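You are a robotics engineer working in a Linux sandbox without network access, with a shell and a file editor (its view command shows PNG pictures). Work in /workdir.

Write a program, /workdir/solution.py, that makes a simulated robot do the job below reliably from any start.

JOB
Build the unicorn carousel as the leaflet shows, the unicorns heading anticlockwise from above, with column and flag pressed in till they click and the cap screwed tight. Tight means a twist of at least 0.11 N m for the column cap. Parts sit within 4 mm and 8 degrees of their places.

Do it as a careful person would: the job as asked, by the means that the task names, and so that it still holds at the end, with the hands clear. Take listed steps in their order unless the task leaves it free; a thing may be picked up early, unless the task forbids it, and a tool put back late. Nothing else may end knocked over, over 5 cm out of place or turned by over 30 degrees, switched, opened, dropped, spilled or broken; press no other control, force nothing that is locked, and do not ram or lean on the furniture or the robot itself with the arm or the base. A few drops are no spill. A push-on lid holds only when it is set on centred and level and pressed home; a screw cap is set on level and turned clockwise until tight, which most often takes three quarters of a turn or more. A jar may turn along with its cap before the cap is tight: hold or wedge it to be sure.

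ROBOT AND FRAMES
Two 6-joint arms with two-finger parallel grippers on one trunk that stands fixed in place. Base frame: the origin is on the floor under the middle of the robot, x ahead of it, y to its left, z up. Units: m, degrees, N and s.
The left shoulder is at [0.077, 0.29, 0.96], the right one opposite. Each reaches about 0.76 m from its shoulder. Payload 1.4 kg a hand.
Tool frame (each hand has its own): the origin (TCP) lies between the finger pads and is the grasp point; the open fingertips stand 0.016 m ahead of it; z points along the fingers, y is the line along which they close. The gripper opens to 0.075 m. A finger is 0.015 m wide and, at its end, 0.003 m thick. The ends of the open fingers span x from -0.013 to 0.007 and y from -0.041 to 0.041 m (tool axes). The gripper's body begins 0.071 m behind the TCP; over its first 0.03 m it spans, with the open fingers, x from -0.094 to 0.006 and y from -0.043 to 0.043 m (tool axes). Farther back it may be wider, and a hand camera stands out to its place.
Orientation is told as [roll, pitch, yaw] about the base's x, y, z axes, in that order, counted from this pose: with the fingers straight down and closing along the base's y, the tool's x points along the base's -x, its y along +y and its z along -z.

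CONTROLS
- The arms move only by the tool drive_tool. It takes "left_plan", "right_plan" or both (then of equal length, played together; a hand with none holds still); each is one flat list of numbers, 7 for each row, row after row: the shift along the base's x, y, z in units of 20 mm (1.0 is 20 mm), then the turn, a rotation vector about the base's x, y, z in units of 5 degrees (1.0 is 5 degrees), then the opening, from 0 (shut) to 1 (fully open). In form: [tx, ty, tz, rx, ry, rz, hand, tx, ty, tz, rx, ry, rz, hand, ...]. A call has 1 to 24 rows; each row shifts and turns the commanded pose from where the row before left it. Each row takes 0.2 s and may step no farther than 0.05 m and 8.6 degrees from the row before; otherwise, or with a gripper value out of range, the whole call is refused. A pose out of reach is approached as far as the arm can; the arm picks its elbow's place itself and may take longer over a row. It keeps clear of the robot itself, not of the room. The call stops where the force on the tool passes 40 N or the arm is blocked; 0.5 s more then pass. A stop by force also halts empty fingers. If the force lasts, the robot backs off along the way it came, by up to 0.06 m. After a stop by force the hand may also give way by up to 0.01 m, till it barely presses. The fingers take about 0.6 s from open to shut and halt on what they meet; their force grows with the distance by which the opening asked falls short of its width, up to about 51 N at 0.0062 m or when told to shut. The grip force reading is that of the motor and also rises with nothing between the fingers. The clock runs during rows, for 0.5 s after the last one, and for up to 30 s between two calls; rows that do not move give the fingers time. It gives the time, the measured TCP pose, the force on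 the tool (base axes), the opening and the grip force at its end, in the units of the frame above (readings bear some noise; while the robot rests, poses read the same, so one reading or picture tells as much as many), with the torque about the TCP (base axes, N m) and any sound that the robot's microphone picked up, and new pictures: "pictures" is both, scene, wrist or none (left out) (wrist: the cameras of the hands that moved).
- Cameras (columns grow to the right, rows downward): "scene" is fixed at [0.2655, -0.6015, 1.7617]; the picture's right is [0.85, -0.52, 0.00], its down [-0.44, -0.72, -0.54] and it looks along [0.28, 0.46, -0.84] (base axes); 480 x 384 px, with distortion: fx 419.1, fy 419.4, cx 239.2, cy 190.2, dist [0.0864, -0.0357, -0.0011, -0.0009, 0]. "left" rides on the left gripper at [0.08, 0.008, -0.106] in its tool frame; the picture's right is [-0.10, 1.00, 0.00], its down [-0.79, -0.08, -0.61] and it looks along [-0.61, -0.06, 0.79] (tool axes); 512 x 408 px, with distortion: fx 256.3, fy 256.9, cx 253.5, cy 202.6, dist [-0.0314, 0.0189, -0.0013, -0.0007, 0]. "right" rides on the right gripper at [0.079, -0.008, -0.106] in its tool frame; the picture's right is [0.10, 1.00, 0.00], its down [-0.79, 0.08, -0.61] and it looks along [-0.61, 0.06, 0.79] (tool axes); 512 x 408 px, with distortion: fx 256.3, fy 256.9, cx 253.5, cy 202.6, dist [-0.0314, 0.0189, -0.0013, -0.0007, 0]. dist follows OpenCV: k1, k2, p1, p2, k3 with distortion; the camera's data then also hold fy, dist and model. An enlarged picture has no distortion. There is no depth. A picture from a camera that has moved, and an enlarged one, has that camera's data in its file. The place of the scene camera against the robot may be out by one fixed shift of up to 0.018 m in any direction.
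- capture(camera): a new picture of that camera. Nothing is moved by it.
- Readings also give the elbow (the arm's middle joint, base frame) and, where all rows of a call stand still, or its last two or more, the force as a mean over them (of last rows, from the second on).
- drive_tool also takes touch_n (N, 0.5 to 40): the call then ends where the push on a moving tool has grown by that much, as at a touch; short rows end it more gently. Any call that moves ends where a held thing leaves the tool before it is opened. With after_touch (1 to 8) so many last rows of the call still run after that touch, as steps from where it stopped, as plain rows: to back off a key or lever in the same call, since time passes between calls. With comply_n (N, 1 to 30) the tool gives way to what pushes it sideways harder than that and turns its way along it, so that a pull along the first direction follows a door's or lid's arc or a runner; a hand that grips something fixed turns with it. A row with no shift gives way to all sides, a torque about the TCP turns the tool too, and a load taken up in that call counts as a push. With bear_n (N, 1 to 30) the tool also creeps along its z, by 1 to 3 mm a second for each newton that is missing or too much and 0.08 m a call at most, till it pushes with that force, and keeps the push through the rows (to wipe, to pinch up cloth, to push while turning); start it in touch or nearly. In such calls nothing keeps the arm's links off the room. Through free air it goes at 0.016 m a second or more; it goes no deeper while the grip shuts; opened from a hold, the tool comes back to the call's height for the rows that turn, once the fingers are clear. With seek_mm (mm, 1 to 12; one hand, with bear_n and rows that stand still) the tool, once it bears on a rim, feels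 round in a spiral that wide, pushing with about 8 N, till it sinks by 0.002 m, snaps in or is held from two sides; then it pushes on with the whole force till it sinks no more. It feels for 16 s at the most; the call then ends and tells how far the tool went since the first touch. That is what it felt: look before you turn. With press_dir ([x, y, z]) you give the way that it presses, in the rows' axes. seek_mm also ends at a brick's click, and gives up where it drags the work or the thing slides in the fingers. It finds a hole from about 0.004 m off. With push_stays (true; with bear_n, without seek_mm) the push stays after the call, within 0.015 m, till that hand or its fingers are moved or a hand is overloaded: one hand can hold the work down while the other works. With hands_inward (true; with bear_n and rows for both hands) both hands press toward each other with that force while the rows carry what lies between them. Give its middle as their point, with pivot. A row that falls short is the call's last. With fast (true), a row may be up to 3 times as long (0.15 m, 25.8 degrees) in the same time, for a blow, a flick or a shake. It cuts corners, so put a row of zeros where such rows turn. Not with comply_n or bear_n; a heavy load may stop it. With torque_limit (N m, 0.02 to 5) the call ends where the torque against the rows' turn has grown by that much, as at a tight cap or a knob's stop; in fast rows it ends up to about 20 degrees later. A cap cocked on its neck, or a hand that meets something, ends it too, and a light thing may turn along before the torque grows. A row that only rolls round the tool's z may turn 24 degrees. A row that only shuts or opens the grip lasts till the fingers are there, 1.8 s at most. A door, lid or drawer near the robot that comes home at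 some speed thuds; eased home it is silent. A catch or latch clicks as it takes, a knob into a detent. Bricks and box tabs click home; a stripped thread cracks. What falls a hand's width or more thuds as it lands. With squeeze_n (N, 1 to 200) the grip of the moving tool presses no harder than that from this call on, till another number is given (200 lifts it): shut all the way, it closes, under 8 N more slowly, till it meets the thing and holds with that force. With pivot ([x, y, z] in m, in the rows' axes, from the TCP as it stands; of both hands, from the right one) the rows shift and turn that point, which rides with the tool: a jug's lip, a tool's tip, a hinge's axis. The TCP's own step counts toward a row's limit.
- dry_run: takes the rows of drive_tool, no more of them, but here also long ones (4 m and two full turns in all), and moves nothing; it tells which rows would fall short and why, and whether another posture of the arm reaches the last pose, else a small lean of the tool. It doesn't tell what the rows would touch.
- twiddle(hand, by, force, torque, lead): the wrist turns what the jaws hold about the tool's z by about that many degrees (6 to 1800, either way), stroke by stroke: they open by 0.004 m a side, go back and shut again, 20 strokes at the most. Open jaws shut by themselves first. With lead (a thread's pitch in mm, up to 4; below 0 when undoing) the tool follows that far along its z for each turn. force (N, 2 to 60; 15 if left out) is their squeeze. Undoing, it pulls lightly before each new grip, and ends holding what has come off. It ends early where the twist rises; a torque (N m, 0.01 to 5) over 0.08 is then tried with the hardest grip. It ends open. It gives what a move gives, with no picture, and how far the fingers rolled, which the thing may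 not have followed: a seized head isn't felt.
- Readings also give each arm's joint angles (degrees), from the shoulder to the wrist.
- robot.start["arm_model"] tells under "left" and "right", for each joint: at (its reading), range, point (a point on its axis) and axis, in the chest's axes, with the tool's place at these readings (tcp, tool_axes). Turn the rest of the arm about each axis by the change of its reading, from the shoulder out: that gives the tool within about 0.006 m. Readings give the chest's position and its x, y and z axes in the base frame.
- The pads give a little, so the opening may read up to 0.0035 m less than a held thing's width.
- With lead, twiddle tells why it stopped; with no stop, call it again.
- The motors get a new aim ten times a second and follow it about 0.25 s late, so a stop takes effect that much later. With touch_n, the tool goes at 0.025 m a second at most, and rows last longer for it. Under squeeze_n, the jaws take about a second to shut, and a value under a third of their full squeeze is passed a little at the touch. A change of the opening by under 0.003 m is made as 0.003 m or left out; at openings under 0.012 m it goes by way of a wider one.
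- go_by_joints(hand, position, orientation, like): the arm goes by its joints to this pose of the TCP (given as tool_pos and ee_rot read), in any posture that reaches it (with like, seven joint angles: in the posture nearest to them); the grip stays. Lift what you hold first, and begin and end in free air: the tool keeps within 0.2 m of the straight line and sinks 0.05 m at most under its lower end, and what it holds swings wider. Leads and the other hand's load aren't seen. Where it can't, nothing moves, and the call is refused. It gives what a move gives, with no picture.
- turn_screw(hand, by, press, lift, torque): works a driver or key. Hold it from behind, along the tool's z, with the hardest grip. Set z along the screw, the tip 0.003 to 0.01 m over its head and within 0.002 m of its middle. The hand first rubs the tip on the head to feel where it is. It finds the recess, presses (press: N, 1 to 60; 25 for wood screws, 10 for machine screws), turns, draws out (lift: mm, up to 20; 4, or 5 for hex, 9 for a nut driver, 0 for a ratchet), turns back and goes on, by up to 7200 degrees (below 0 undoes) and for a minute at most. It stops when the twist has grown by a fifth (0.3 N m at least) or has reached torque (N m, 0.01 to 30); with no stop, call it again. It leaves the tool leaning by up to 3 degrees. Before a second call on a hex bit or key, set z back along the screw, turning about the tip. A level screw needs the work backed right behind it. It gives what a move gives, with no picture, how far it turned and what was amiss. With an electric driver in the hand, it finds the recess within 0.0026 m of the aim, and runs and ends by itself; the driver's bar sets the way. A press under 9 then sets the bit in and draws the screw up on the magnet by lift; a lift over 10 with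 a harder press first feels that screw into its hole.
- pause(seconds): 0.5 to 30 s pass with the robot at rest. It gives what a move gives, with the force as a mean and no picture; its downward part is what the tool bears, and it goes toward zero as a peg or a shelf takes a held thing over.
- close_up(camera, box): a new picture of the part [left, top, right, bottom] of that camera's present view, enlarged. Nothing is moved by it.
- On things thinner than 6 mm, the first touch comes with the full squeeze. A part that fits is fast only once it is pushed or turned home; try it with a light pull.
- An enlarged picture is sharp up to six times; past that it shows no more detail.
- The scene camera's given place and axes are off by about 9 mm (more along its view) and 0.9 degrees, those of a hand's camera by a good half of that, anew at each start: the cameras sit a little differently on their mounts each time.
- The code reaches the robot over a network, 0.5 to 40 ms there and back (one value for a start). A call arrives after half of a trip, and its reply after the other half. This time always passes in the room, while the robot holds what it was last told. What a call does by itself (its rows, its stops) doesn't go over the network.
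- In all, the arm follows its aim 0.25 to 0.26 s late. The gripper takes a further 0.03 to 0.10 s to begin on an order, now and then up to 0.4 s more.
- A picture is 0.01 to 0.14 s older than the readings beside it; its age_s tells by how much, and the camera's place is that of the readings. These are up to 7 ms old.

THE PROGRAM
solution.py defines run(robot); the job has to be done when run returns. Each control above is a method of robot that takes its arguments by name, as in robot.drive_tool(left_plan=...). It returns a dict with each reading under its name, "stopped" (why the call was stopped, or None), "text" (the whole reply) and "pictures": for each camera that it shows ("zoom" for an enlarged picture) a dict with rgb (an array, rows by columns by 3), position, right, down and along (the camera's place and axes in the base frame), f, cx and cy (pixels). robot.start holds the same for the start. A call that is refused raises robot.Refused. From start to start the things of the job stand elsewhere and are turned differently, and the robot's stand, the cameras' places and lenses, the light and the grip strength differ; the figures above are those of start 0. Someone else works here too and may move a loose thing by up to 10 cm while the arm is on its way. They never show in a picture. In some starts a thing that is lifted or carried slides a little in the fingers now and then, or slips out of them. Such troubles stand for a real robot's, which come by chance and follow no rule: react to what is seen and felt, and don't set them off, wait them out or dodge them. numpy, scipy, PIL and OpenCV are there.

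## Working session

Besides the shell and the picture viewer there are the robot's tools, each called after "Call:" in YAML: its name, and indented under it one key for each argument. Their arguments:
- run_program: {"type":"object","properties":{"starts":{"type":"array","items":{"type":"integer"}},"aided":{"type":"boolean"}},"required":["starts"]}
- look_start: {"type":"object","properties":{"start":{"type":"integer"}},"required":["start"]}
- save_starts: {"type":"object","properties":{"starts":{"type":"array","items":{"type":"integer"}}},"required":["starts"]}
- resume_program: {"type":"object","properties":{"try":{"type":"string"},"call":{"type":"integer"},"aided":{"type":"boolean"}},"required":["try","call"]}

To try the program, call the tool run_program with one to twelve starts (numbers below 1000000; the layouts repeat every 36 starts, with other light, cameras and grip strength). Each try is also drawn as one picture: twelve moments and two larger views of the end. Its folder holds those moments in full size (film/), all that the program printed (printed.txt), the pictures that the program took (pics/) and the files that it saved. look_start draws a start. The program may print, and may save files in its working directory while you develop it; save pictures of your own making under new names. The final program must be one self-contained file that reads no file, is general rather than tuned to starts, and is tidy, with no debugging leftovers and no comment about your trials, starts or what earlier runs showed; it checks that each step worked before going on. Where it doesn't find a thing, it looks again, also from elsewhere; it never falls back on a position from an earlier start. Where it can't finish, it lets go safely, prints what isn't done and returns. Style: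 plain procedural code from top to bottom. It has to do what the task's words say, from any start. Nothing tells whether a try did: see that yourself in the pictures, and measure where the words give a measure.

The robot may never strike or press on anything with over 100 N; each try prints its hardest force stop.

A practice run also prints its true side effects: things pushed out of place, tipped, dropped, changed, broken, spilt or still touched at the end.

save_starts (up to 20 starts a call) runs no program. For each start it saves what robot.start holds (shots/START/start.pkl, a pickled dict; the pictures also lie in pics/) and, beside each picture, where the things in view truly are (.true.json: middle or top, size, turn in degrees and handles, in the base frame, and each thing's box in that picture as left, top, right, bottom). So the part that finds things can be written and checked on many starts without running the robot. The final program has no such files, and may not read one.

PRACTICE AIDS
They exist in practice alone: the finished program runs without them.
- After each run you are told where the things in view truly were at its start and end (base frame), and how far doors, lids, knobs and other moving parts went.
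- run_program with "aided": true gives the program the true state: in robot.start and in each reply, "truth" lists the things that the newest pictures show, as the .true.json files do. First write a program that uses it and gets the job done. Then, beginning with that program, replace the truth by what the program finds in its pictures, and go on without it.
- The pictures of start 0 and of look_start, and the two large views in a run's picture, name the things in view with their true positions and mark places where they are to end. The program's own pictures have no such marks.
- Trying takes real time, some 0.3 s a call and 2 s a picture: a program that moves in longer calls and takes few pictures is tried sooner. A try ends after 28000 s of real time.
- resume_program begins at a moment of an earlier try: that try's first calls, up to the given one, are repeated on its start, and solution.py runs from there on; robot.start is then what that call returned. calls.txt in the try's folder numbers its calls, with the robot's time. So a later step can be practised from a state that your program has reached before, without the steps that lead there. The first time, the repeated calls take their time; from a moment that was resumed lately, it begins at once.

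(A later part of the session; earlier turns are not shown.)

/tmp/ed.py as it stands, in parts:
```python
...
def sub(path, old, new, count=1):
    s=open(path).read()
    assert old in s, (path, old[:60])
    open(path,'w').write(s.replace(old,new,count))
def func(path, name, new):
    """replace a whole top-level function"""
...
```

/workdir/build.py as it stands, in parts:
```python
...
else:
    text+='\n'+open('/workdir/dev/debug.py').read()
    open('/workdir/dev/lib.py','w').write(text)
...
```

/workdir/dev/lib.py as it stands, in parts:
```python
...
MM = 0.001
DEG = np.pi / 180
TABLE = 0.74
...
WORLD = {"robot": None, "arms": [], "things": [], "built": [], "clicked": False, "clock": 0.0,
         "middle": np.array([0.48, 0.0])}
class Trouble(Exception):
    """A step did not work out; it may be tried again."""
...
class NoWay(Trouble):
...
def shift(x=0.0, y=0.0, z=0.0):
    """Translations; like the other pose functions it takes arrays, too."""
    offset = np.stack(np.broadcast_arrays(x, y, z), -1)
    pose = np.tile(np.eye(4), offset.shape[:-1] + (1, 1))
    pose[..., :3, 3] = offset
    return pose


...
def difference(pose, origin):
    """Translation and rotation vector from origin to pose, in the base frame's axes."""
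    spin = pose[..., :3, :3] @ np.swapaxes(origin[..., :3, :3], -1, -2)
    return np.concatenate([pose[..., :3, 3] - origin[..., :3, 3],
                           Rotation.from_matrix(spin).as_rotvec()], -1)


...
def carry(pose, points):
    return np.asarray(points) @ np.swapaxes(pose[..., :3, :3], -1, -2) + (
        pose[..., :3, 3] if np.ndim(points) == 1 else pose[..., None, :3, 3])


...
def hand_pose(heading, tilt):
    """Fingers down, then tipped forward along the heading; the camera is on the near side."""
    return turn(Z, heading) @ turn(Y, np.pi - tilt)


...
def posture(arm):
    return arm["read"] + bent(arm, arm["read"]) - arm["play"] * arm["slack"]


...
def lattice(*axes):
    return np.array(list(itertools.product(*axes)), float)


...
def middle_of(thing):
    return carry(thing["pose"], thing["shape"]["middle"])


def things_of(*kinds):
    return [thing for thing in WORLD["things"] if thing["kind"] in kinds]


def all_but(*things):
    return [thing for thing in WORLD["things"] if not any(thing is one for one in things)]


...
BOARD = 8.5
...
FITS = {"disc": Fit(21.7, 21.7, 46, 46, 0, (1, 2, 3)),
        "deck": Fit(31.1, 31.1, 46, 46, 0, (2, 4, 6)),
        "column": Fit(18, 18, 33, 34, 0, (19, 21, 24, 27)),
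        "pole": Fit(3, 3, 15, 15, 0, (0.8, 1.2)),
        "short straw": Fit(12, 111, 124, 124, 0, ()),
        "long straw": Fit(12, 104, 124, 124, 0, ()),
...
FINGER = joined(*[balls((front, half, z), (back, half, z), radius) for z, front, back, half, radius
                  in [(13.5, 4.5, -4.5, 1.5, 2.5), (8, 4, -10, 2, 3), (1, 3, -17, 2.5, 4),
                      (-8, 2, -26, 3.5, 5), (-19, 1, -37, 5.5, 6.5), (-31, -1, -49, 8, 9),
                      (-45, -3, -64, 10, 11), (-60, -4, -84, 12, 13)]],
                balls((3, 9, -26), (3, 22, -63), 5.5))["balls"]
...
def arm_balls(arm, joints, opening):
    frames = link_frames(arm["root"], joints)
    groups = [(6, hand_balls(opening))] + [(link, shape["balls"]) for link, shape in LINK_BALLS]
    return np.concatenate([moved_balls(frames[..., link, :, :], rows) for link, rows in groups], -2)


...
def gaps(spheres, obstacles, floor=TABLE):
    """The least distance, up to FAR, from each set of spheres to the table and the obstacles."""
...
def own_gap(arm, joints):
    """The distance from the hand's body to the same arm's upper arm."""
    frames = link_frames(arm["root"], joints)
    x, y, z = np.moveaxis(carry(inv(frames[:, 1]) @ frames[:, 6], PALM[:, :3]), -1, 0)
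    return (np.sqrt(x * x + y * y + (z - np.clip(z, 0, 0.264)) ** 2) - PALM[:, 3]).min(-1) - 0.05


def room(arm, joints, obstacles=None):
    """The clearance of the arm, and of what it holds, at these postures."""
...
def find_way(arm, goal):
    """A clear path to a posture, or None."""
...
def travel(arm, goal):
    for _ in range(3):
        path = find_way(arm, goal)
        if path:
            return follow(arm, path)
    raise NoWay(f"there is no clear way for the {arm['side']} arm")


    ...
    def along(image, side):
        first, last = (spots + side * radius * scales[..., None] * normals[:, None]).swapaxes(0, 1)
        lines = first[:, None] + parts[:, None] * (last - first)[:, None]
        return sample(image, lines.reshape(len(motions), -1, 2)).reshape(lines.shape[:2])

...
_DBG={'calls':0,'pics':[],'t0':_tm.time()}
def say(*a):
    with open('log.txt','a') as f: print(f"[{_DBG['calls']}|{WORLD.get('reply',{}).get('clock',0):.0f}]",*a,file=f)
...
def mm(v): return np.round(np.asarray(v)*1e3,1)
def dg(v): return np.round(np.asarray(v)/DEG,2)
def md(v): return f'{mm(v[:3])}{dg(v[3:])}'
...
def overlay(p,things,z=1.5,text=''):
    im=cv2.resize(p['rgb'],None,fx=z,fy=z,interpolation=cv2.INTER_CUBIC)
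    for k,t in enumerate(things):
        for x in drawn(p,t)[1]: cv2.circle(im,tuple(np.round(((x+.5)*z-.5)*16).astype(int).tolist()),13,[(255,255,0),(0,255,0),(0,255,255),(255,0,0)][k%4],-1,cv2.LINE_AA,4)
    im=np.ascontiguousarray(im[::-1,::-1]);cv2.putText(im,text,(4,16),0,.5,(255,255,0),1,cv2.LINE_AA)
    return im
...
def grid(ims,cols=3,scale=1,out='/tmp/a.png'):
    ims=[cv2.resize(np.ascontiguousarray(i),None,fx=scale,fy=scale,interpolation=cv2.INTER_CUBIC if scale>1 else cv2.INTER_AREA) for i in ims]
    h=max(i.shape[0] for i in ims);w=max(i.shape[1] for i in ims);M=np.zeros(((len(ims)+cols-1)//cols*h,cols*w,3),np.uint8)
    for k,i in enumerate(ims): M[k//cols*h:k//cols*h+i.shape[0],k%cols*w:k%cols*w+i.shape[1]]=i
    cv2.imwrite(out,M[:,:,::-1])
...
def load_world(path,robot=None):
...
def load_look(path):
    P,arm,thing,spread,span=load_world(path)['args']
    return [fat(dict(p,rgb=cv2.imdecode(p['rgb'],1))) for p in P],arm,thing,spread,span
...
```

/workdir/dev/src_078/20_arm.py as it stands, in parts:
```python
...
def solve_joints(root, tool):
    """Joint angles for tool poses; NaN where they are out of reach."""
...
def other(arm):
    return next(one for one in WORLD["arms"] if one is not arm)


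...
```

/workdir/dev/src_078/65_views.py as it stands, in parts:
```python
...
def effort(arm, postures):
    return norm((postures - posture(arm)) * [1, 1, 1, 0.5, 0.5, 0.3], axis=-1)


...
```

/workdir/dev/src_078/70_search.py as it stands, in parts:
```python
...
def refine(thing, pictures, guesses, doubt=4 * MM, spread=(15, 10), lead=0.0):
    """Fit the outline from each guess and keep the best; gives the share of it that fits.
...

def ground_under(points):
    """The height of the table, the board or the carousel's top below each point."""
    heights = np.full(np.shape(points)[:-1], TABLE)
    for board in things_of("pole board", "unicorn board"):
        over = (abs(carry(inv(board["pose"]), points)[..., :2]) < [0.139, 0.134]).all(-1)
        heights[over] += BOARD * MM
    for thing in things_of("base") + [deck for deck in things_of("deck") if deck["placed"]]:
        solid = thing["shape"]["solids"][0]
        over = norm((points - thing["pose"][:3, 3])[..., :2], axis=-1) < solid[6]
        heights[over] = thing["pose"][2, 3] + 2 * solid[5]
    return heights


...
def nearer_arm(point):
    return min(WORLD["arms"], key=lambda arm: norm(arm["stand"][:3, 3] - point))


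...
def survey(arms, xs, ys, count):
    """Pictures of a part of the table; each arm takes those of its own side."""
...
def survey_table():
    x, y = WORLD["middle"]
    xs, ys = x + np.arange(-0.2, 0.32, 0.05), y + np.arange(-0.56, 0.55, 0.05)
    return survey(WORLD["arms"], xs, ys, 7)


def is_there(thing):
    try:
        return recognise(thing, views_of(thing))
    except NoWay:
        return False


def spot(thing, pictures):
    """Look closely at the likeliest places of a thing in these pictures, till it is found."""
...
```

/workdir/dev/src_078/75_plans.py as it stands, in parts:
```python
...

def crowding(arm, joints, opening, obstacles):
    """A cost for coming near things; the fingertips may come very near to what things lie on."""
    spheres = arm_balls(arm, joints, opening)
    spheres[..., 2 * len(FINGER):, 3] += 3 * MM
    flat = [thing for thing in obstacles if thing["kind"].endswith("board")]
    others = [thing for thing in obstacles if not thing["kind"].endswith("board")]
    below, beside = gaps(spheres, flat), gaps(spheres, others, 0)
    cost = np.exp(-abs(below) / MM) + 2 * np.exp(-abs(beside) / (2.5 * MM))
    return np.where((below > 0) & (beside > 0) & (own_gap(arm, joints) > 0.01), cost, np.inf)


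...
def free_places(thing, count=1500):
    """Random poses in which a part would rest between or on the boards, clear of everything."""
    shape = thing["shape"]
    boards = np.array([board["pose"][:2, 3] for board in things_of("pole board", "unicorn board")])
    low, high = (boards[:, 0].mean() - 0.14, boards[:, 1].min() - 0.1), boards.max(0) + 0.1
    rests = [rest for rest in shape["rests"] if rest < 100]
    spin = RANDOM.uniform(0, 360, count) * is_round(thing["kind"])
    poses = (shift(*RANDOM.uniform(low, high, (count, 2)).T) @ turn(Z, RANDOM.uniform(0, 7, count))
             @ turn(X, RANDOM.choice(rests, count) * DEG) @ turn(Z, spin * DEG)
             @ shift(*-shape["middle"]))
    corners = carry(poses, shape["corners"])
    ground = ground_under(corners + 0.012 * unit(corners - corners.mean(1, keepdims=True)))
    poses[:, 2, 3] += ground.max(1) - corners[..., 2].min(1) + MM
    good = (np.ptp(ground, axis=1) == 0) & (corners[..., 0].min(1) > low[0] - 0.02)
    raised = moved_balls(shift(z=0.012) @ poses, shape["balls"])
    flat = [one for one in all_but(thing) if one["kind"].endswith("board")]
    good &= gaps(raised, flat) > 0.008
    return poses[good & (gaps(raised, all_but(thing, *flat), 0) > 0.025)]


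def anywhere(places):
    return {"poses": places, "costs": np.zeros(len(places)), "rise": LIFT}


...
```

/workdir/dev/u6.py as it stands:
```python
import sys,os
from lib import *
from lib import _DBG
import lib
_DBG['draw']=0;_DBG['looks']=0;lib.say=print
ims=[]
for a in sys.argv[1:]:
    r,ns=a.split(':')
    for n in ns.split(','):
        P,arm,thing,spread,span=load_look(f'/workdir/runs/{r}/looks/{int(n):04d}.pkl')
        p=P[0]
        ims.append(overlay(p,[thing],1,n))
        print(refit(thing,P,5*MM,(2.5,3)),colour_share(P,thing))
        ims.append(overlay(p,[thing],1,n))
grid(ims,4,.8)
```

```bash
cd /workdir; ./lg 078_start30 "settled|axle|poles |aim |look |gap " 200 | sed -n '/MISHAP/,$p' | head -24;  ./lg 078_start30 "settled|axle|poles |aim |look |gap " 200 | grep -B12 -m1 MISHAP; ./lg 078_start27 "settled|axle|poles |aim |look |gap " 200 | grep -E "press|snap|pop" | head -8; grep -n "def press" -A32 src/80_handling.py; ls runs/078_start30/looks | tail -70 | tr '\n' ' '
```

```text
[522|1021] MISHAP the hand is not holding the short straw properly
[534|1047] recognise short straw share 0.85 colours 0.59 [ 458.8 -309.5  758.3] lean 0.9 moved 26.3
[534|1047] choose short straw 6.6 0.0
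[534|1047] plan short straw right 7.5
[537|1060] take short straw right share 0.80 colours 0.92 [ 1.9 -2.1  0. ][ 0.07 -0.14 -0.  ]
[542|1072]   width 0.0 17.2 [-2.   0.6 -2.1][0.38 1.18 0.11]
[542|1072] MISHAP the hand is not holding the short straw properly
[554|1103] recognise short straw share 0.77 colours -0.00 [ 469.5 -308.2  756.9] lean 1.3 moved 9.4
[599|1209] MISHAP the short straw is not to be found
[610|1235] recognise short straw share 0.82 colours -0.00 [ 468.7 -308.7  758.1] lean 0.4 moved 8.5
[610|1235] choose short straw 6.6 0.0
[610|1235] shove left 9.5 [-1.6 -2.6 17.1] [-48.1  44.4  -9. ] [ 0.29 -0.84 -0.45] [21.  0.  0.  0.  0.] [-56.69  79.23  49.14 -10.51  13.    76.63]
[628|1299] recognise short straw share 0.13 colours -0.99 [ 436.9 -278.4  756.5] lean 17.0 moved 6.9
[670|1394] MISHAP the short straw is not to be found
[678|1412] recognise short straw share 0.11 colours -0.87 [ 431.1 -289.9  739.7] lean 12.1 moved 22.9
[720|1506] MISHAP the short straw is not to be found
[729|1532] recognise short straw share 0.14 colours -0.95 [ 433.7 -291.9  757.8] lean 22.3 moved 14.8
[771|1620] MISHAP the short straw is not to be found
[779|1639] recognise short straw share 0.13 colours -1.00 [ 435.9 -287.3  750.9] lean 15.7 moved 11.2
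[827|1741] recognise short straw share 0.25 colours -0.99 [315.3 -26.1 732.2] lean 17.0 moved 20.4
[832|1753] recognise short straw share 0.38 colours -0.98 [300.  -58.  731.7] lean 52.4 moved 31.3
[837|1765] recognise short straw share 0.28 colours -0.91 [307.9 -41.9 759. ] lean 54.2 moved 8.4
[837|1765] MISHAP the short straw is not to be found
[846|1786] recognise short straw share 0.11 colours -0.90 [ 434.2 -287.4  755.9] lean 14.2 moved 9.9
[504|988] lower 0.0 -1.5 [-2.1 -1.8 -1.6][ 0.12  0.39 -0.26] [ 2.7  -3.5   0.6   0.11  0.06 -0.02]
[506|988] thread [-2.54  0.22 -1.23]
[510|993] thread [ 0.22  0.36 -0.7 ]
[511|995] EVENT left ['heard: thud']
[514|997] ON share 0.52 colours 0.32 of 0.25 [-0.2  0.1 -0.6][-0.32 -0.37  0.02]
[514|997] ON share 0.66 colours 0.33 of 0.25 [-0.7 -0.3  0.6][ 1.43 -0.89  0.03]
[514|997] saved w09
[514|997] choose short straw 1.7 0.0
[514|997] PUT short straw real 618 MB 720
[514|997] plan short straw right 1.1
[518|1010] take short straw right share 0.67 colours 0.94 [1.5 2.2 0.2][ 1.09 -1.86  0.02]
[522|1021]   width 0.0 10.7 [-0.7 -0.2 -0.5][0.88 0.63 0.73]
[522|1021] MISHAP the hand is not holding the short straw properly
[278|550] EVENT right ['heard: snap']
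[278|550] press 17.5 [0.11 7.44 4.26 9.53 3.43 0.01] True [-2.1  -0.8   3.    0.11  0.   -0.03]
[999|1762] EVENT left ['heard: pop']
[1004|1772] EVENT left ['heard: snap']
[1011|1784] EVENT left ['heard: pop']
[1017|1796] EVENT left ['heard: snap']
[1024|1808] EVENT left ['heard: pop']
[1040|1843] press 19 [-0.09  8.24  5.58 10.33 -5.49  0.01] False [ 0.1   0.9  -0.6  -0.08 -0.12  0.01]
699:def press(arm, point, force):
700-    """Press down with a point of the tool for a moment. A stop of the arm only ends that."""
701-    rest, give = arm["command"], give_for(arm, posture(arm), point, -force * UP)
702-    try:
703-        drive(arm, [rest + give * part for part in (0.2, 0.5, 0.8, 1, 1, 1, 1, 0.7, 0.4, 0.15, 0)])
704-    except Stopped:
705-        pass
706-    say("press", force, dg(give), WORLD["clicked"], arm["wrench"])  #D
707-
708-
709-def seat(arm, job):
710-    """Push the held part home; the column and the flag have to click."""
711-    thing, way, clicks = arm["held"], FITS[job["kind"]], job["kind"] in CLICKING
712-    for force in way.forces:
713-        lower(arm, job, way.released, 1.5 if clicks else force)
714-        if clicks and not WORLD["clicked"]:
715-            press(arm, mouth_of(thing, arm["grip"]), force - 1.5)
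716-        look(arm, mouth_of(thing), (2, 3))
717-        offset = offset_of(job, thing, way.released)
718-        say("seat", force, offset)  #D
719-        if WORLD["clicked"] if clicks else offset[2] < 2.5:
720-            return
721-    raise Trouble(f"the {job['kind']} does not go home")
0262.pkl 0266.pkl 0270.pkl 0274.pkl 0283.pkl 0287.pkl 0290.pkl 0293.pkl 0296.pkl 0300.pkl 0305.pkl 0312.pkl 0320.pkl 0323.pkl 0326.pkl 0329.pkl 0333.pkl 0337.pkl 0346.pkl 0352.pkl 0359.pkl 0366.pkl 0373.pkl 0380.pkl 0383.pkl 0386.pkl 0390.pkl 0404.pkl 0414.pkl 0419.pkl 0426.pkl 0429.pkl 0432.pkl 0435.pkl 0439.pkl 0443.pkl 0452.pkl 0457.pkl 0460.pkl 0463.pkl 0466.pkl 0469.pkl 0473.pkl 0477.pkl 0486.pkl 0494.pkl 0497.pkl 0500.pkl 0503.pkl 0506.pkl 0510.pkl 0514.pkl 0518.pkl 0534.pkl 0537.pkl 0554.pkl 0610.pkl 0628.pkl 0678.pkl 0729.pkl 0779.pkl 0827.pkl 0832.pkl 0837.pkl 0846.pkl 0859.pkl 0864.pkl 0868.pkl 0908.pkl 0920.pkl 
```

View /workdir/runs/078_start30/film.png

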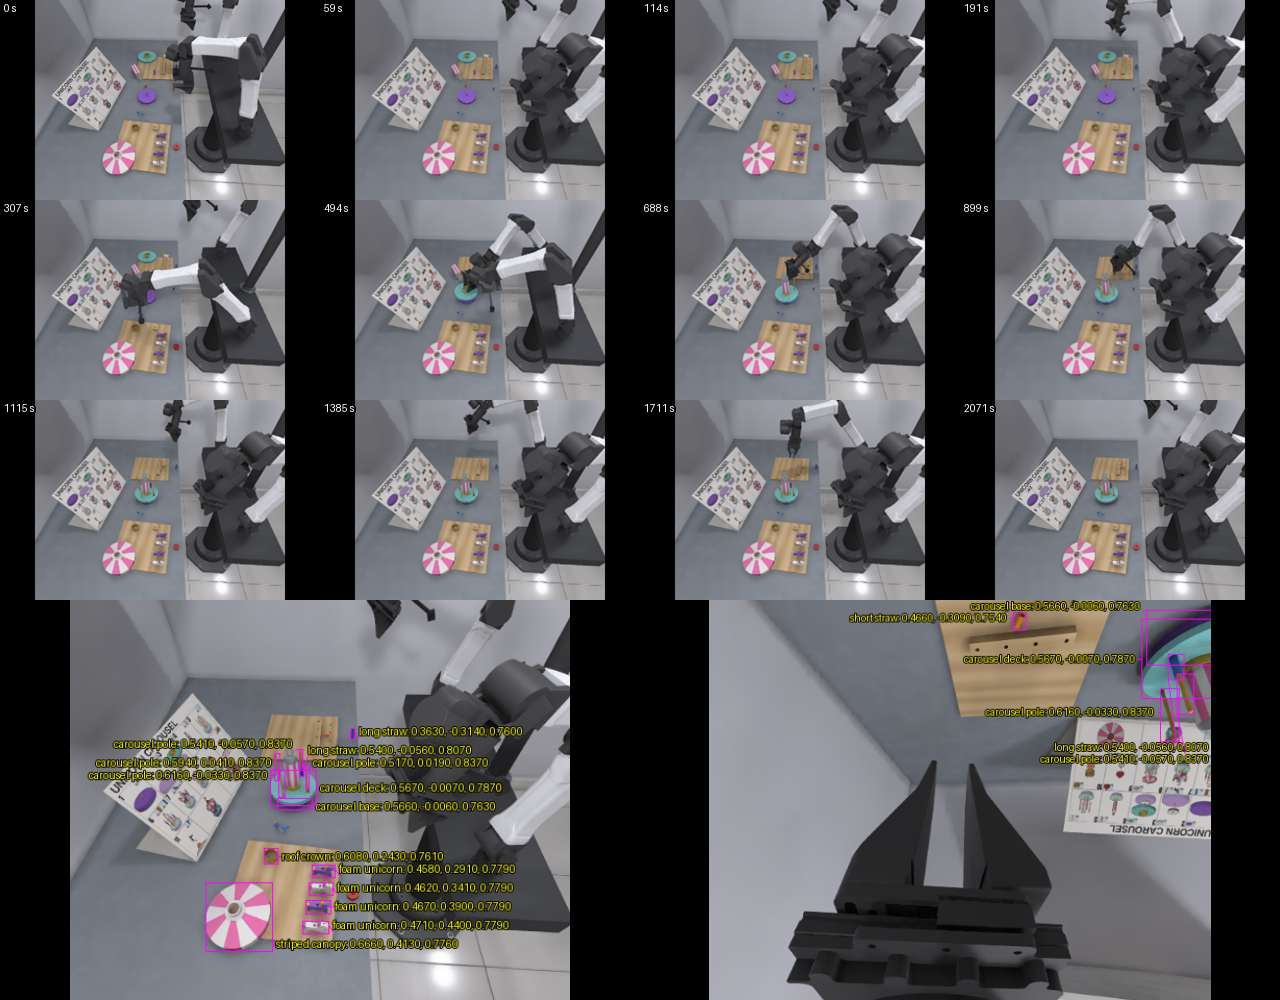

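```bash
cd /workdir; ./lg 078_start30 "settled|axle|poles |aim |look |gap " 170 | grep -E "straw|board|EVENT|pole.*take|take pole|shove" | head -50; ./py u6.py 078_start30:518,534,537,554 
```

```text
[98|223] board 0.83 [ 536.4 -316.5  743.9]
[98|223] board 0.89 [562.9 333.2 743.1]
[98|223] pole board 0.84 -0.16
[98|223] unicorn board 0.89 -5.06
[135|329] recognise long straw share 0.86 colours 0.95 [ 369.9 -314.4  760.3] lean 0.3 moved 0.5
[140|338] recognise short straw share 0.82 colours 0.63 [392.  -82.6 747. ] lean 0.2 moved 4.1
[146|356] recognise long straw share 0.85 colours 0.62 [ 535.9 -231.   768.9] lean 0.2 moved 4.3
[150|366] recognise short straw share 0.84 colours 0.67 [ 590.2 -101.2  749.1] lean 0.6 moved 3.0
[150|366] room long straw 0.2
[150|366] room short straw 0.2
[150|366] room long straw 0.3
[150|366] room short straw inf
[150|366] plan short straw right 0.5
[153|381] take short straw right share 0.78 colours 0.94 [ 0.1 -0.3  0.1][-0.1  -0.94 -0.01]
[167|416] recognise short straw share 0.81 colours 0.94 [ 433.8 -323.3  757.9] lean 0.4 moved 3.8
[264|574] EVENT right ['heard: snap']
[274|591] take pole right share 0.91 colours 0.95 [ 2.8 -1.1  3.7][3.58 2.45 0.03]
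[305|641] take pole right share 0.91 colours 0.95 [ 1.5 -2.1  3.7][ 3.63 -0.46  0.04]
[337|695] take pole right share 0.90 colours 0.95 [ 1.8 -1.4  3.2][ 3.06 -1.12  0.04]
[404|822] take pole right share 0.87 colours 0.95 [ 1.  -0.3  1. ][-0.38  1.   -0.  ]
[439|874] choose long straw 0.5 0.0
[439|874] PUT long straw real 528 MB 720
[439|874] plan long straw right 0.5
[443|889] take long straw right share 0.77 colours 0.94 [ 1.5 -0.6  0. ][ 0.01  0.4  -0.07]
[470|930] EVENT right ['heard: thud']
[473|932] choose short straw 0.6 0.0
[473|932] PUT short straw real 567 MB 720
[473|932] plan short straw left 0.6
[477|946] take short straw left share 0.81 colours 0.93 [ 0.5 -3.   0. ][-0.16 -0.09 -0.01]
[511|995] EVENT left ['heard: thud']
[514|997] choose short straw 1.7 0.0
[514|997] PUT short straw real 618 MB 720
[514|997] plan short straw right 1.1
[518|1010] take short straw right share 0.67 colours 0.94 [1.5 2.2 0.2][ 1.09 -1.86  0.02]
[522|1021] MISHAP the hand is not holding the short straw properly
[534|1047] recognise short straw share 0.85 colours 0.59 [ 458.8 -309.5  758.3] lean 0.9 moved 26.3
[534|1047] choose short straw 6.6 0.0
[534|1047] plan short straw right 7.5
[537|1060] take short straw right share 0.80 colours 0.92 [ 1.9 -2.1  0. ][ 0.07 -0.14 -0.  ]
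[542|1072] MISHAP the hand is not holding the short straw properly
[554|1103] recognise short straw share 0.77 colours -0.00 [ 469.5 -308.2  756.9] lean 1.3 moved 9.4
[599|1209] MISHAP the short straw is not to be found
[610|1235] recognise short straw share 0.82 colours -0.00 [ 468.7 -308.7  758.1] lean 0.4 moved 8.5
[610|1235] choose short straw 6.6 0.0
[610|1235] shove left 9.5 [-1.6 -2.6 17.1] [-48.1  44.4  -9. ] [ 0.29 -0.84 -0.45] [21.  0.  0.  0.  0.] [-56.69  79.23  49.14 -10.51  13.    76.63]
[628|1299] recognise short straw share 0.13 colours -0.99 [ 436.9 -278.4  756.5] lean 17.0 moved 6.9
[670|1394] MISHAP the short straw is not to be found
[678|1412] recognise short straw share 0.11 colours -0.87 [ 431.1 -289.9  739.7] lean 12.1 moved 22.9
[720|1506] MISHAP the short straw is not to be found
[729|1532] recognise short straw share 0.14 colours -0.95 [ 433.7 -291.9  757.8] lean 22.3 moved 14.8
0.654320987654321 0.9411764705882353
0.0763888888888889 0.0
0.788235294117647 0.9230769230769231
0.6857142857142857 0.8888888888888888
```

View /tmp/a.png

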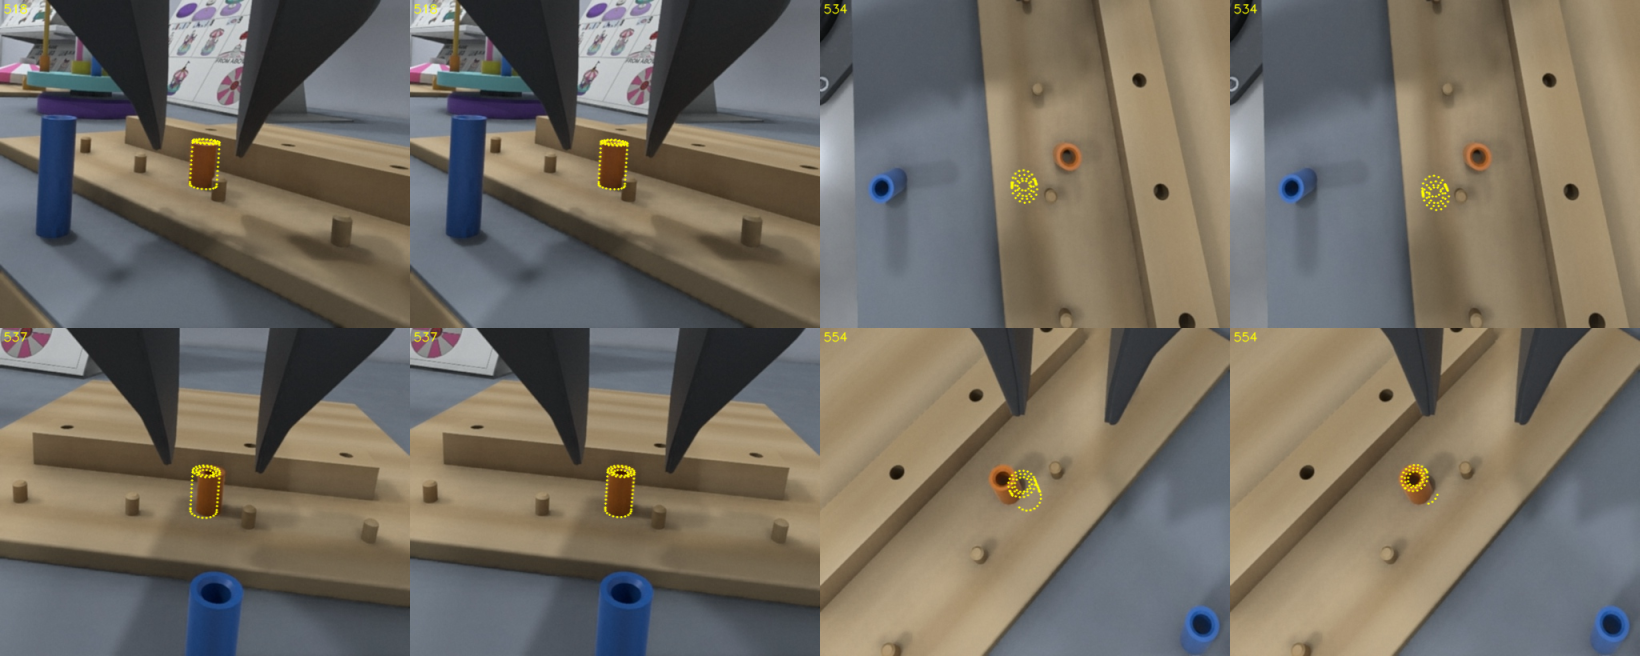

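```bash
cd /workdir; for f in runs/0[67]*/log.txt; do if grep -q "heard: pop" $f; then echo "== $f"; grep -E "pop|snap|press |screwing|MISHAP" $f | sed -n '/screwing/,$p' | cut -c1-130 | head -14; fi; done; cat > dev/u7.py <<'E'
import sys,os
from lib import *
from lib import _DBG
import lib
_DBG['draw']=0;_DBG['looks']=0;lib.say=print
ims=[]
for a in sys.argv[1:]:
    r,ns=a.split(':')
    for n in ns.split(','):
        P,arm,thing,spread,span=load_look(f'/workdir/runs/{r}/looks/{int(n):04d}.pkl')
        for p in P: ims.append(overlay(p,[],1,n))
grid(ims,4,.8)
E
./py u7.py 078_start27:993,1007,1008,1020,1033,1034,1069,1079
```

```text
== runs/078_start27/log.txt
[943|1659] screwing left 3.7 19 70.0
[999|1762] EVENT left ['heard: pop']
[1004|1772] EVENT left ['heard: snap']
[1011|1784] EVENT left ['heard: pop']
[1017|1796] EVENT left ['heard: snap']
[1024|1808] EVENT left ['heard: pop']
[1040|1843] press 19 [-0.09  8.24  5.58 10.33 -5.49  0.01] False [ 0.1   0.9  -0.6  -0.08 -0.12  0.01]
[1045|1854] press 21 [-0.1   9.09  6.12 11.29 -6.25  0.04] False [-0.4  -1.2   1.9  -0.15 -0.14  0.01]
[1049|1864] press 24 [-0.12 10.44  7.05 12.9  -7.17 -0.  ] False [ 2.   -1.6  -0.2  -0.07 -0.14  0.01]
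[1054|1875] press 27 [-0.13 11.68  7.86 14.17 -8.55  0.1 ] False [ 0.3  -0.2  -0.6  -0.05 -0.19  0.03]
[1055|1877] MISHAP the column does not click in again
[1065|1900] screwing right 6.0 19 70.0
[1083|1941] press 19 [ 0.12  8.22  5.56 10.49  6.   -0.04] False [ 0.1   0.4   0.    0.14 -0.06 -0.03]
[1088|1952] press 21 [ 0.13  9.08  6.15 11.73  6.4   0.07] False [-1.8   0.4  -1.1   0.1  -0.04 -0.04]
```

View /tmp/a.png

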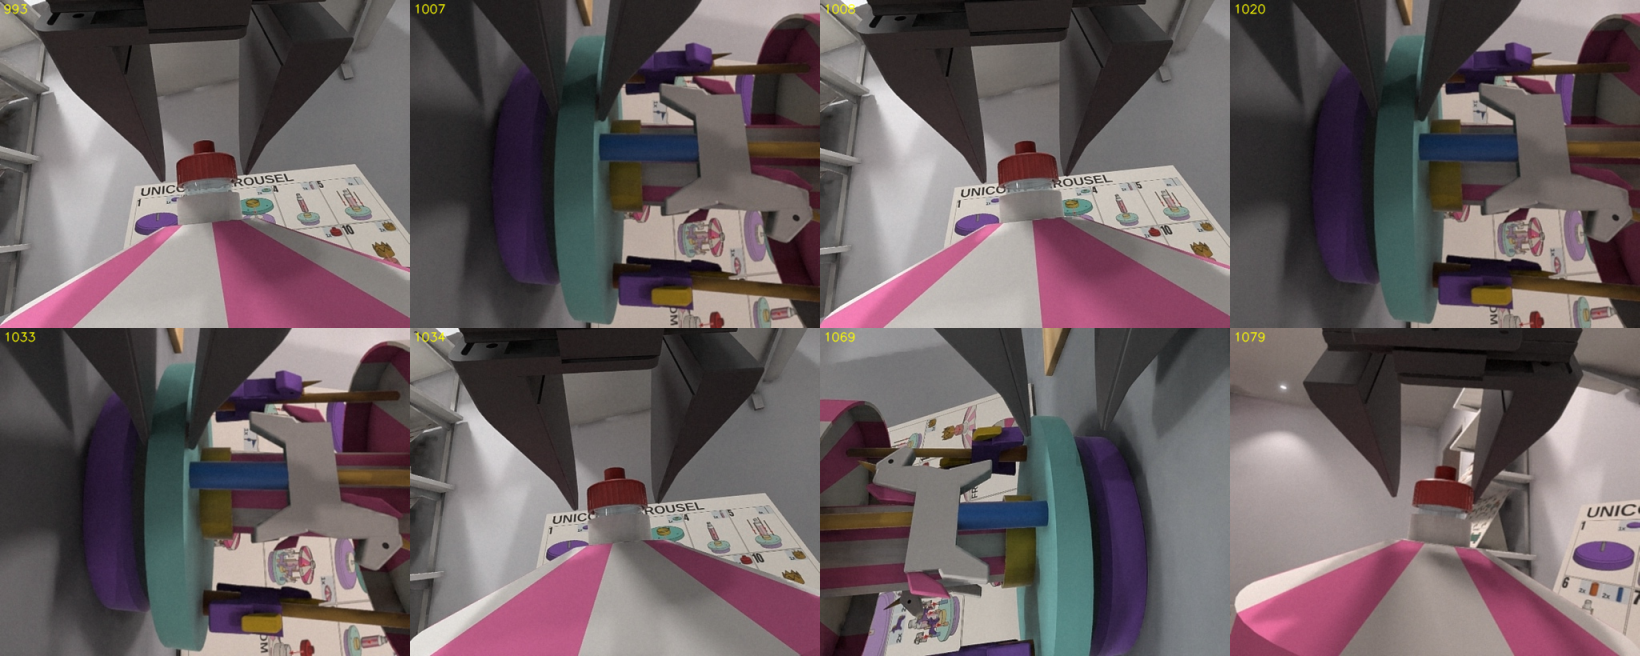

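```bash
cd /workdir; for f in runs/0[45]*/log.txt runs/0[45]*/printed.txt; do if grep -q "heard: pop" $f; then echo "== $f"; grep -E "pop|snap|press" $f | sed -n '/pop/,$p' | cut -c1-120 | head -8; fi; done 2>/dev/null | head -70; grep -h -B3 -A3 "press 17.5.*False" runs/07[48]*/log.txt | grep -E "lower|press|seat" | cut -c1-120 | head -12; cat src/20_arm.py | sed -n 1,30p; grep -n "def snap" -A22 src/60_vision.py
```

```text
== runs/049_start5/log.txt
[29|1988] EVENT left ['heard: pop']
== runs/054_start3/log.txt
[306|649] EVENT right ['heard: pop']
== runs/058_start3/log.txt
[1342|2428] EVENT left ['heard: pop', 'stopped in row 4 (right hand): the held thing left the tool; the commanded pose i
[284|634] lower 1.5 2.3 [-0.6  2.2  2.2][ 0.38 -0.04  0.43] [-4.   -3.    4.6  -0.1   0.05 -0.01]
[285|637] press 17.5 [ 0.06  6.29  3.55  8.99  3.56 -0.12] False [-1.8  -0.6   1.1   0.11 -0.01 -0.02]
[281|614] lower 1.5 2.2 [ 1.6 -0.1  2.1][ 0.25 -0.29  0.18] [-4.1  -0.8   3.6  -0.04  0.07 -0.01]
[282|617] press 17.5 [0.04 4.31 2.37 7.71 7.62 0.1 ] False [-4.9  -1.8   5.3  -0.05  0.05 -0.02]
# ------------------------------------------------------------------------------------ arm model

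JOINT_AXES = (Z, Y, Y, Y, X, Z)
JOINT_STEPS = [shift(*step) for step in [
    (0, 0, 0), (0.02, 0, 0), (0, 0, 0.264), (-0.06, 0, 0.245), (0, 0, 0.074), (0, 0, 0)]]
TOOL_STEP = np.array([0.044, 0.0, 0.1663])
LOWEST = np.array([-143, -80, 26, -83, -83, -113]) * DEG
HIGHEST = np.array([143, 112, 165, 83, 83, 113]) * DEG
RESERVE = 4.6 * DEG                                                 # left beyond these ranges
LINK_MASSES = [(1, 1.4, (0, 0, 0.13)), (2, 1.0, (-0.05, 0, 0.12)), (3, 0.45, (0, 0, 0.05)),
               (4, 0.35, (0, 0, 0.02)), (5, 0.65, (0, 0, 0.07))]
STIFFNESS = np.array([80, 80, 80, 20, 10, 10])                      # N m per radian
FRICTION = np.array([0.35, 1.1, 0.7, 0.75, 0.5, 0.55]) * DEG        # lag behind the command
SCATTER = np.array([0.1, 0.18, 0.16, 0.15, 0.16, 0.15]) * DEG       # of where a joint stops
SAG = np.array([0, 0.05, 0, 0.35, 0.9, 0]) * DEG                    # per N m, unseen by the motors
PLAY = np.array([0.16, 0.05, 0.03, 0.04, 0.08, 0.07]) * DEG
JAW = 0.075


def link_frames(root, joints):
    """The frames of the six links and of the tool."""
    frames = [root]
    for i, axis in enumerate(JOINT_AXES):
        frames.append(frames[-1] @ JOINT_STEPS[i] @ turn(axis, joints[..., i]))
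    return np.stack(frames[1:] + [frames[-1] @ shift(*TOOL_STEP)], -3)


def tool_pose(root, joints):
    return link_frames(root, joints)[..., 6, :, :]

6:def snap(arm, centre=None, radius=1.0):
7-    """An undistorted picture from the hand's camera, enlarged round a point if one is given."""
8-    camera, lens, size = tool_now(arm) @ arm["mount"], arm["lens"], arm["size"]
9-    local = 0.4 * UP if centre is None else carry(inv(camera), centre)
10-    span = 2 * max(radius, 0.07) * lens["f"] * norm(local) / local[2] ** 2
11-    half = size / 2 * np.clip(span / size[1], 1 / 6, 1)
12-    middle = np.clip(local[:2] / local[2] * lens["f"] + [lens["cx"], lens["cy"]], half, size - half)
13-    corners = np.r_[middle - half, middle + half].tolist()
14-    told = WORLD["robot"].close_up(camera=arm["side"], box=corners)["pictures"]["zoom"]
15-    own = moved_balls(tool_now(arm), hand_balls(arm["width"])[:IN_VIEW])
16-    picture = {"rgb": told["rgb"], "f": told["f"], "centre": np.array([told["cx"], told["cy"]]),
17-               "pose": camera, "arm": arm, "scale": told["f"] / norm(local),
18-               "smooth": cv2.GaussianBlur(told["rgb"].astype(np.float32), (0, 0), 0.8),
19-               "hands": np.r_[own, arm_balls(other(arm), posture(other(arm)), other(arm)["width"])],
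20-               "loads": [one["held"] for one in WORLD["arms"] if one["held"]]}
21-    snapped(picture, told)  #D
22-    return picture
23-
24-
25-def pixels(picture, points):
26-    local = carry(inv(picture["pose"]), points)
27-    return local[..., :2] / np.maximum(local[..., 2:], MM) * picture["f"] + picture["centre"]
28-
```

```bash
cd /workdir; cat > dev/t67.py <<'E'
from lib import *
from lib import _DBG
import lib,time
_DBG['draw']=0;_DBG['looks']=0; lib.say=print
load_world('../runs/078_start31/s11.pkl')
for a in WORLD['arms']:
    rest=np.array([15 * a["sign"], -15, 90, 75, 0, 0]) * DEG
    print(a['side'],dg(posture(a)),mm(room(a,posture(a)[None])),mm(room(a,posture(a)[None],WORLD['things'])),[find_way(a,rest) is not None for _ in range(4)],mm(room(a,rest[None])))
E
./py t67.py; grep -n "^def fit" -B1 -A60 src/60_vision.py | sed -n 1,110p
```

```text
left [-38.75  12.13 118.32 -19.11 -28.66 -10.33] [24.1] [27.9] [True, True, True, True] [40.]
right [ 65.21  64.86  95.2  -36.28  68.94 -58.27] [19.9] [19.9] [False, False, False, False] [40.]
281-
282:def fit(pictures, searches, beliefs):
283-    """Lay outlines on the pictures' edges. searches: groups of things and how far off each may be.
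284-
285-    Each thing's "match" then tells, for each picture, the share of its outline that fits.
286-    """
287-    things, cues = [thing for group, _ in searches for thing in group], []
288-    for picture, (group, doubt) in itertools.product(pictures, searches):
289-        slide = best_slide(picture, group, doubt) if doubt else 0
290-        cues += [find_edges(picture, thing, 8, slide) for thing in group]
291-    for reach, scales in ((0, (5, 5, 4)), (8, (4, 3, 2)), (5, (2, 1.5, 1)), (3, (0.8, 0.8))):
292-        if reach:
293-            cues = [find_edges(picture, thing, reach) for picture in pictures for thing in things]
294-        for scale in scales:
295-            information = improve([cue for cue in cues if cue], beliefs, scale)
296-    for i, thing in enumerate(things):
297-        own = cues[i::len(things)]
298-        thing["match"] = np.array([np.mean(abs(misfit(cue)[0]) < 1.2) if cue else 0 for cue in own])
299-        thing["points"] = np.array([len(cue["local"]) if cue else 0 for cue in own])
300-    fitted(pictures, things, cues)  #D
301-    return information
302-
303-
304-def share_of(things, which=slice(None)):
305-    """The share of these things' outlines that lay on edges in some pictures of the last fit."""
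306-    return (sum(np.sum((thing["match"] * thing["points"])[which]) for thing in things)
307-            / (sum(np.sum(thing["points"][which]) for thing in things) + 10))
```

```bash
cd /workdir; python3 - <<'E'
import sys; sys.path.insert(0,'/workdir/dev')
from ed import *
func('src/65_views.py','park','''def resting_posture(arm):
    """A posture on the arm's own side; with a part in its hand, it stays above the table."""
    if not arm["held"]:
        return np.array([15 * arm["sign"], -15, 90, 75, 0, 0]) * DEG
    place = shift(max(WORLD["middle"][0] - 0.06, 0.36), 0.36 * arm["sign"], TABLE + 0.24)
    return solve_joints(arm["root"], place @ hand_pose(0.0, 35 * DEG))


def park(arm):
    """Draw the arm back to its own side; if the other one is in its way, that goes first."""
    if effort(arm, resting_posture(arm)) > 5 * DEG:
        try:
            travel(arm, resting_posture(arm))
        except NoWay:
            say("other first")  #D
            travel(other(arm), resting_posture(other(arm)))
            travel(arm, resting_posture(arm))
''')
p='src/75_plans.py'
func(p,'crowding','''def flat_and_upright(obstacles):
    """The boards among some obstacles, and all the rest, the boards' pegs and rails included."""
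    boards = [thing for thing in obstacles if thing["kind"].endswith("board")]
    pegs = [{**board, "shape": {**board["shape"], "solids": board["shape"]["solids"][1:]}}
            for board in boards]
    return boards, pegs + [thing for thing in obstacles if not thing["kind"].endswith("board")]


def crowding(arm, joints, opening, obstacles):
    """A cost for coming near things; the fingertips may come very near to what things lie on."""
    spheres, (flat, upright) = arm_balls(arm, joints, opening), flat_and_upright(obstacles)
    spheres[..., 2 * len(FINGER):, 3] += 3 * MM
    below, beside = gaps(spheres, flat), gaps(spheres, upright, 0)
    cost = np.exp(-abs(below) / MM) + 2 * np.exp(-abs(beside) / (2.5 * MM))
    return np.where((below > 0) & (beside > 0) & (own_gap(arm, joints) > 0.01), cost, np.inf)
''')
sub(p,'''    flat = [one for one in all_but(thing) if one["kind"].endswith("board")]
    good &= gaps(raised, flat) > 0.008
    return poses[good & (gaps(raised, all_but(thing, *flat), 0) > 0.025)]
''','''    flat, upright = flat_and_upright(all_but(thing))
    return poses[good & (gaps(raised, flat) > 0.008) & (gaps(raised, upright, 0) > 0.025)]
''')
p='src/70_search.py'
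func(p,'locate','''def follow_boards(pictures, thing):
    """Fit the boards anew. If one has been pushed, all on it but this thing is moved along."""
    for board in things_of("pole board", "unicorn board"):
        before, loose = board["pose"], [one for one in all_but(board, thing) if not one["placed"]]
        share = refine(board, pictures, [before])
        guesses = shift(*lattice(*[np.arange(-0.04, 0.041, 0.02)] * 2).T) @ before
        better = refine(board, pictures, guesses, 0.012) if share < 0.7 else 0
        say("board", board["kind"], f"{share:.2f} {better:.2f}", board["points"], md(difference(board["pose"], before)))  #D
        if better > max(0.7, share + 0.2) and sum(board["points"]) > 150:
            for one in loose:
                if one["kind"] in FITS and is_over(before, middle_of(one)):
                    one["pose"] = board["pose"] @ inv(before) @ one["pose"]
        else:
            board["pose"] = before


def locate(thing):
    """Make sure of where a loose thing is: where it was, else near by, else anywhere."""
    centre, offsets = middle_of(thing), np.arange(-0.15, 0.16, 0.05)
    on_board, found = ground_under(centre[None])[0] > TABLE, is_there(thing)
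    if found and not (on_board and norm((middle_of(thing) - centre)[:2]) > 0.015):
        return
    pictures = survey([nearer_arm(centre)], centre[0] + offsets, centre[1] + offsets, 3)
    follow_boards(pictures, thing)
    if not (found or spot(thing, pictures) or spot(thing, survey_table())):
        raise Trouble(f"the {thing['kind']} is not to be found")
''')
sub(p,'''def ground_under(points):''','''def is_over(board, points):
    return (abs(carry(inv(board), points)[..., :2]) < [0.139, 0.134]).all(-1)


def ground_under(points):''')
sub(p,'''        over = (abs(carry(inv(board["pose"]), points)[..., :2]) < [0.139, 0.134]).all(-1)
        heights[over] += BOARD * MM
''','''        heights[is_over(board["pose"], points)] += BOARD * MM
''')
E
grep -n "def posture" -B8 -A6 src/20_arm.py; grep -n "def new_thing" -A8 src/*.py; ls runs/078_start30/pics | sed -n 1,400p | grep json | awk -F_ '$1>553 && $1<600' | tr '\n' ' '; cat runs/078_start30/pics/$(ls runs/078_start30/pics | grep json | awk -F_ '$1>555' | head -1)
```

```text
65-               * (np.arange(6) <= link) for link, mass, centre in LINK_MASSES)
66-
67-
68-def bent(arm, joints):
69-    """By how much the links stand off from what the motors read."""
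70-    return arm["offset"] + arm["sag"] * weight_torques(joints)
71-
72-
73:def posture(arm):
74-    return arm["read"] + bent(arm, arm["read"]) - arm["play"] * arm["slack"]
75-
76-
77-def tool_now(arm):
78-    return tool_pose(arm["root"], posture(arm))
79-
src/40_shapes.py:93:def new_thing(kind, pose):
src/40_shapes.py-94-    thing = {"kind": kind, "shape": SHAPES[kind], "pose": pose, "lean": np.eye(4),
src/40_shapes.py-95-             "squash": np.eye(4), "placed": False, "sure": False}
src/40_shapes.py-96-    WORLD["things"].append(thing)
src/40_shapes.py-97-    return thing
src/40_shapes.py-98-
src/40_shapes.py-99-
src/40_shapes.py-100-def middle_of(thing):
src/40_shapes.py-101-    return carry(thing["pose"], thing["shape"]["middle"])
{"position": [0.319, 0.6444, 1.0541], "right": [0.8073, 0.5008, 0.3122], "down": [0.0824, -0.6195, 0.7807], "along": [0.5843, -0.6045, -0.5414], "f": 253.2, "cx": 252.9, "cy": 202.6, "age_s": 0.021}
```

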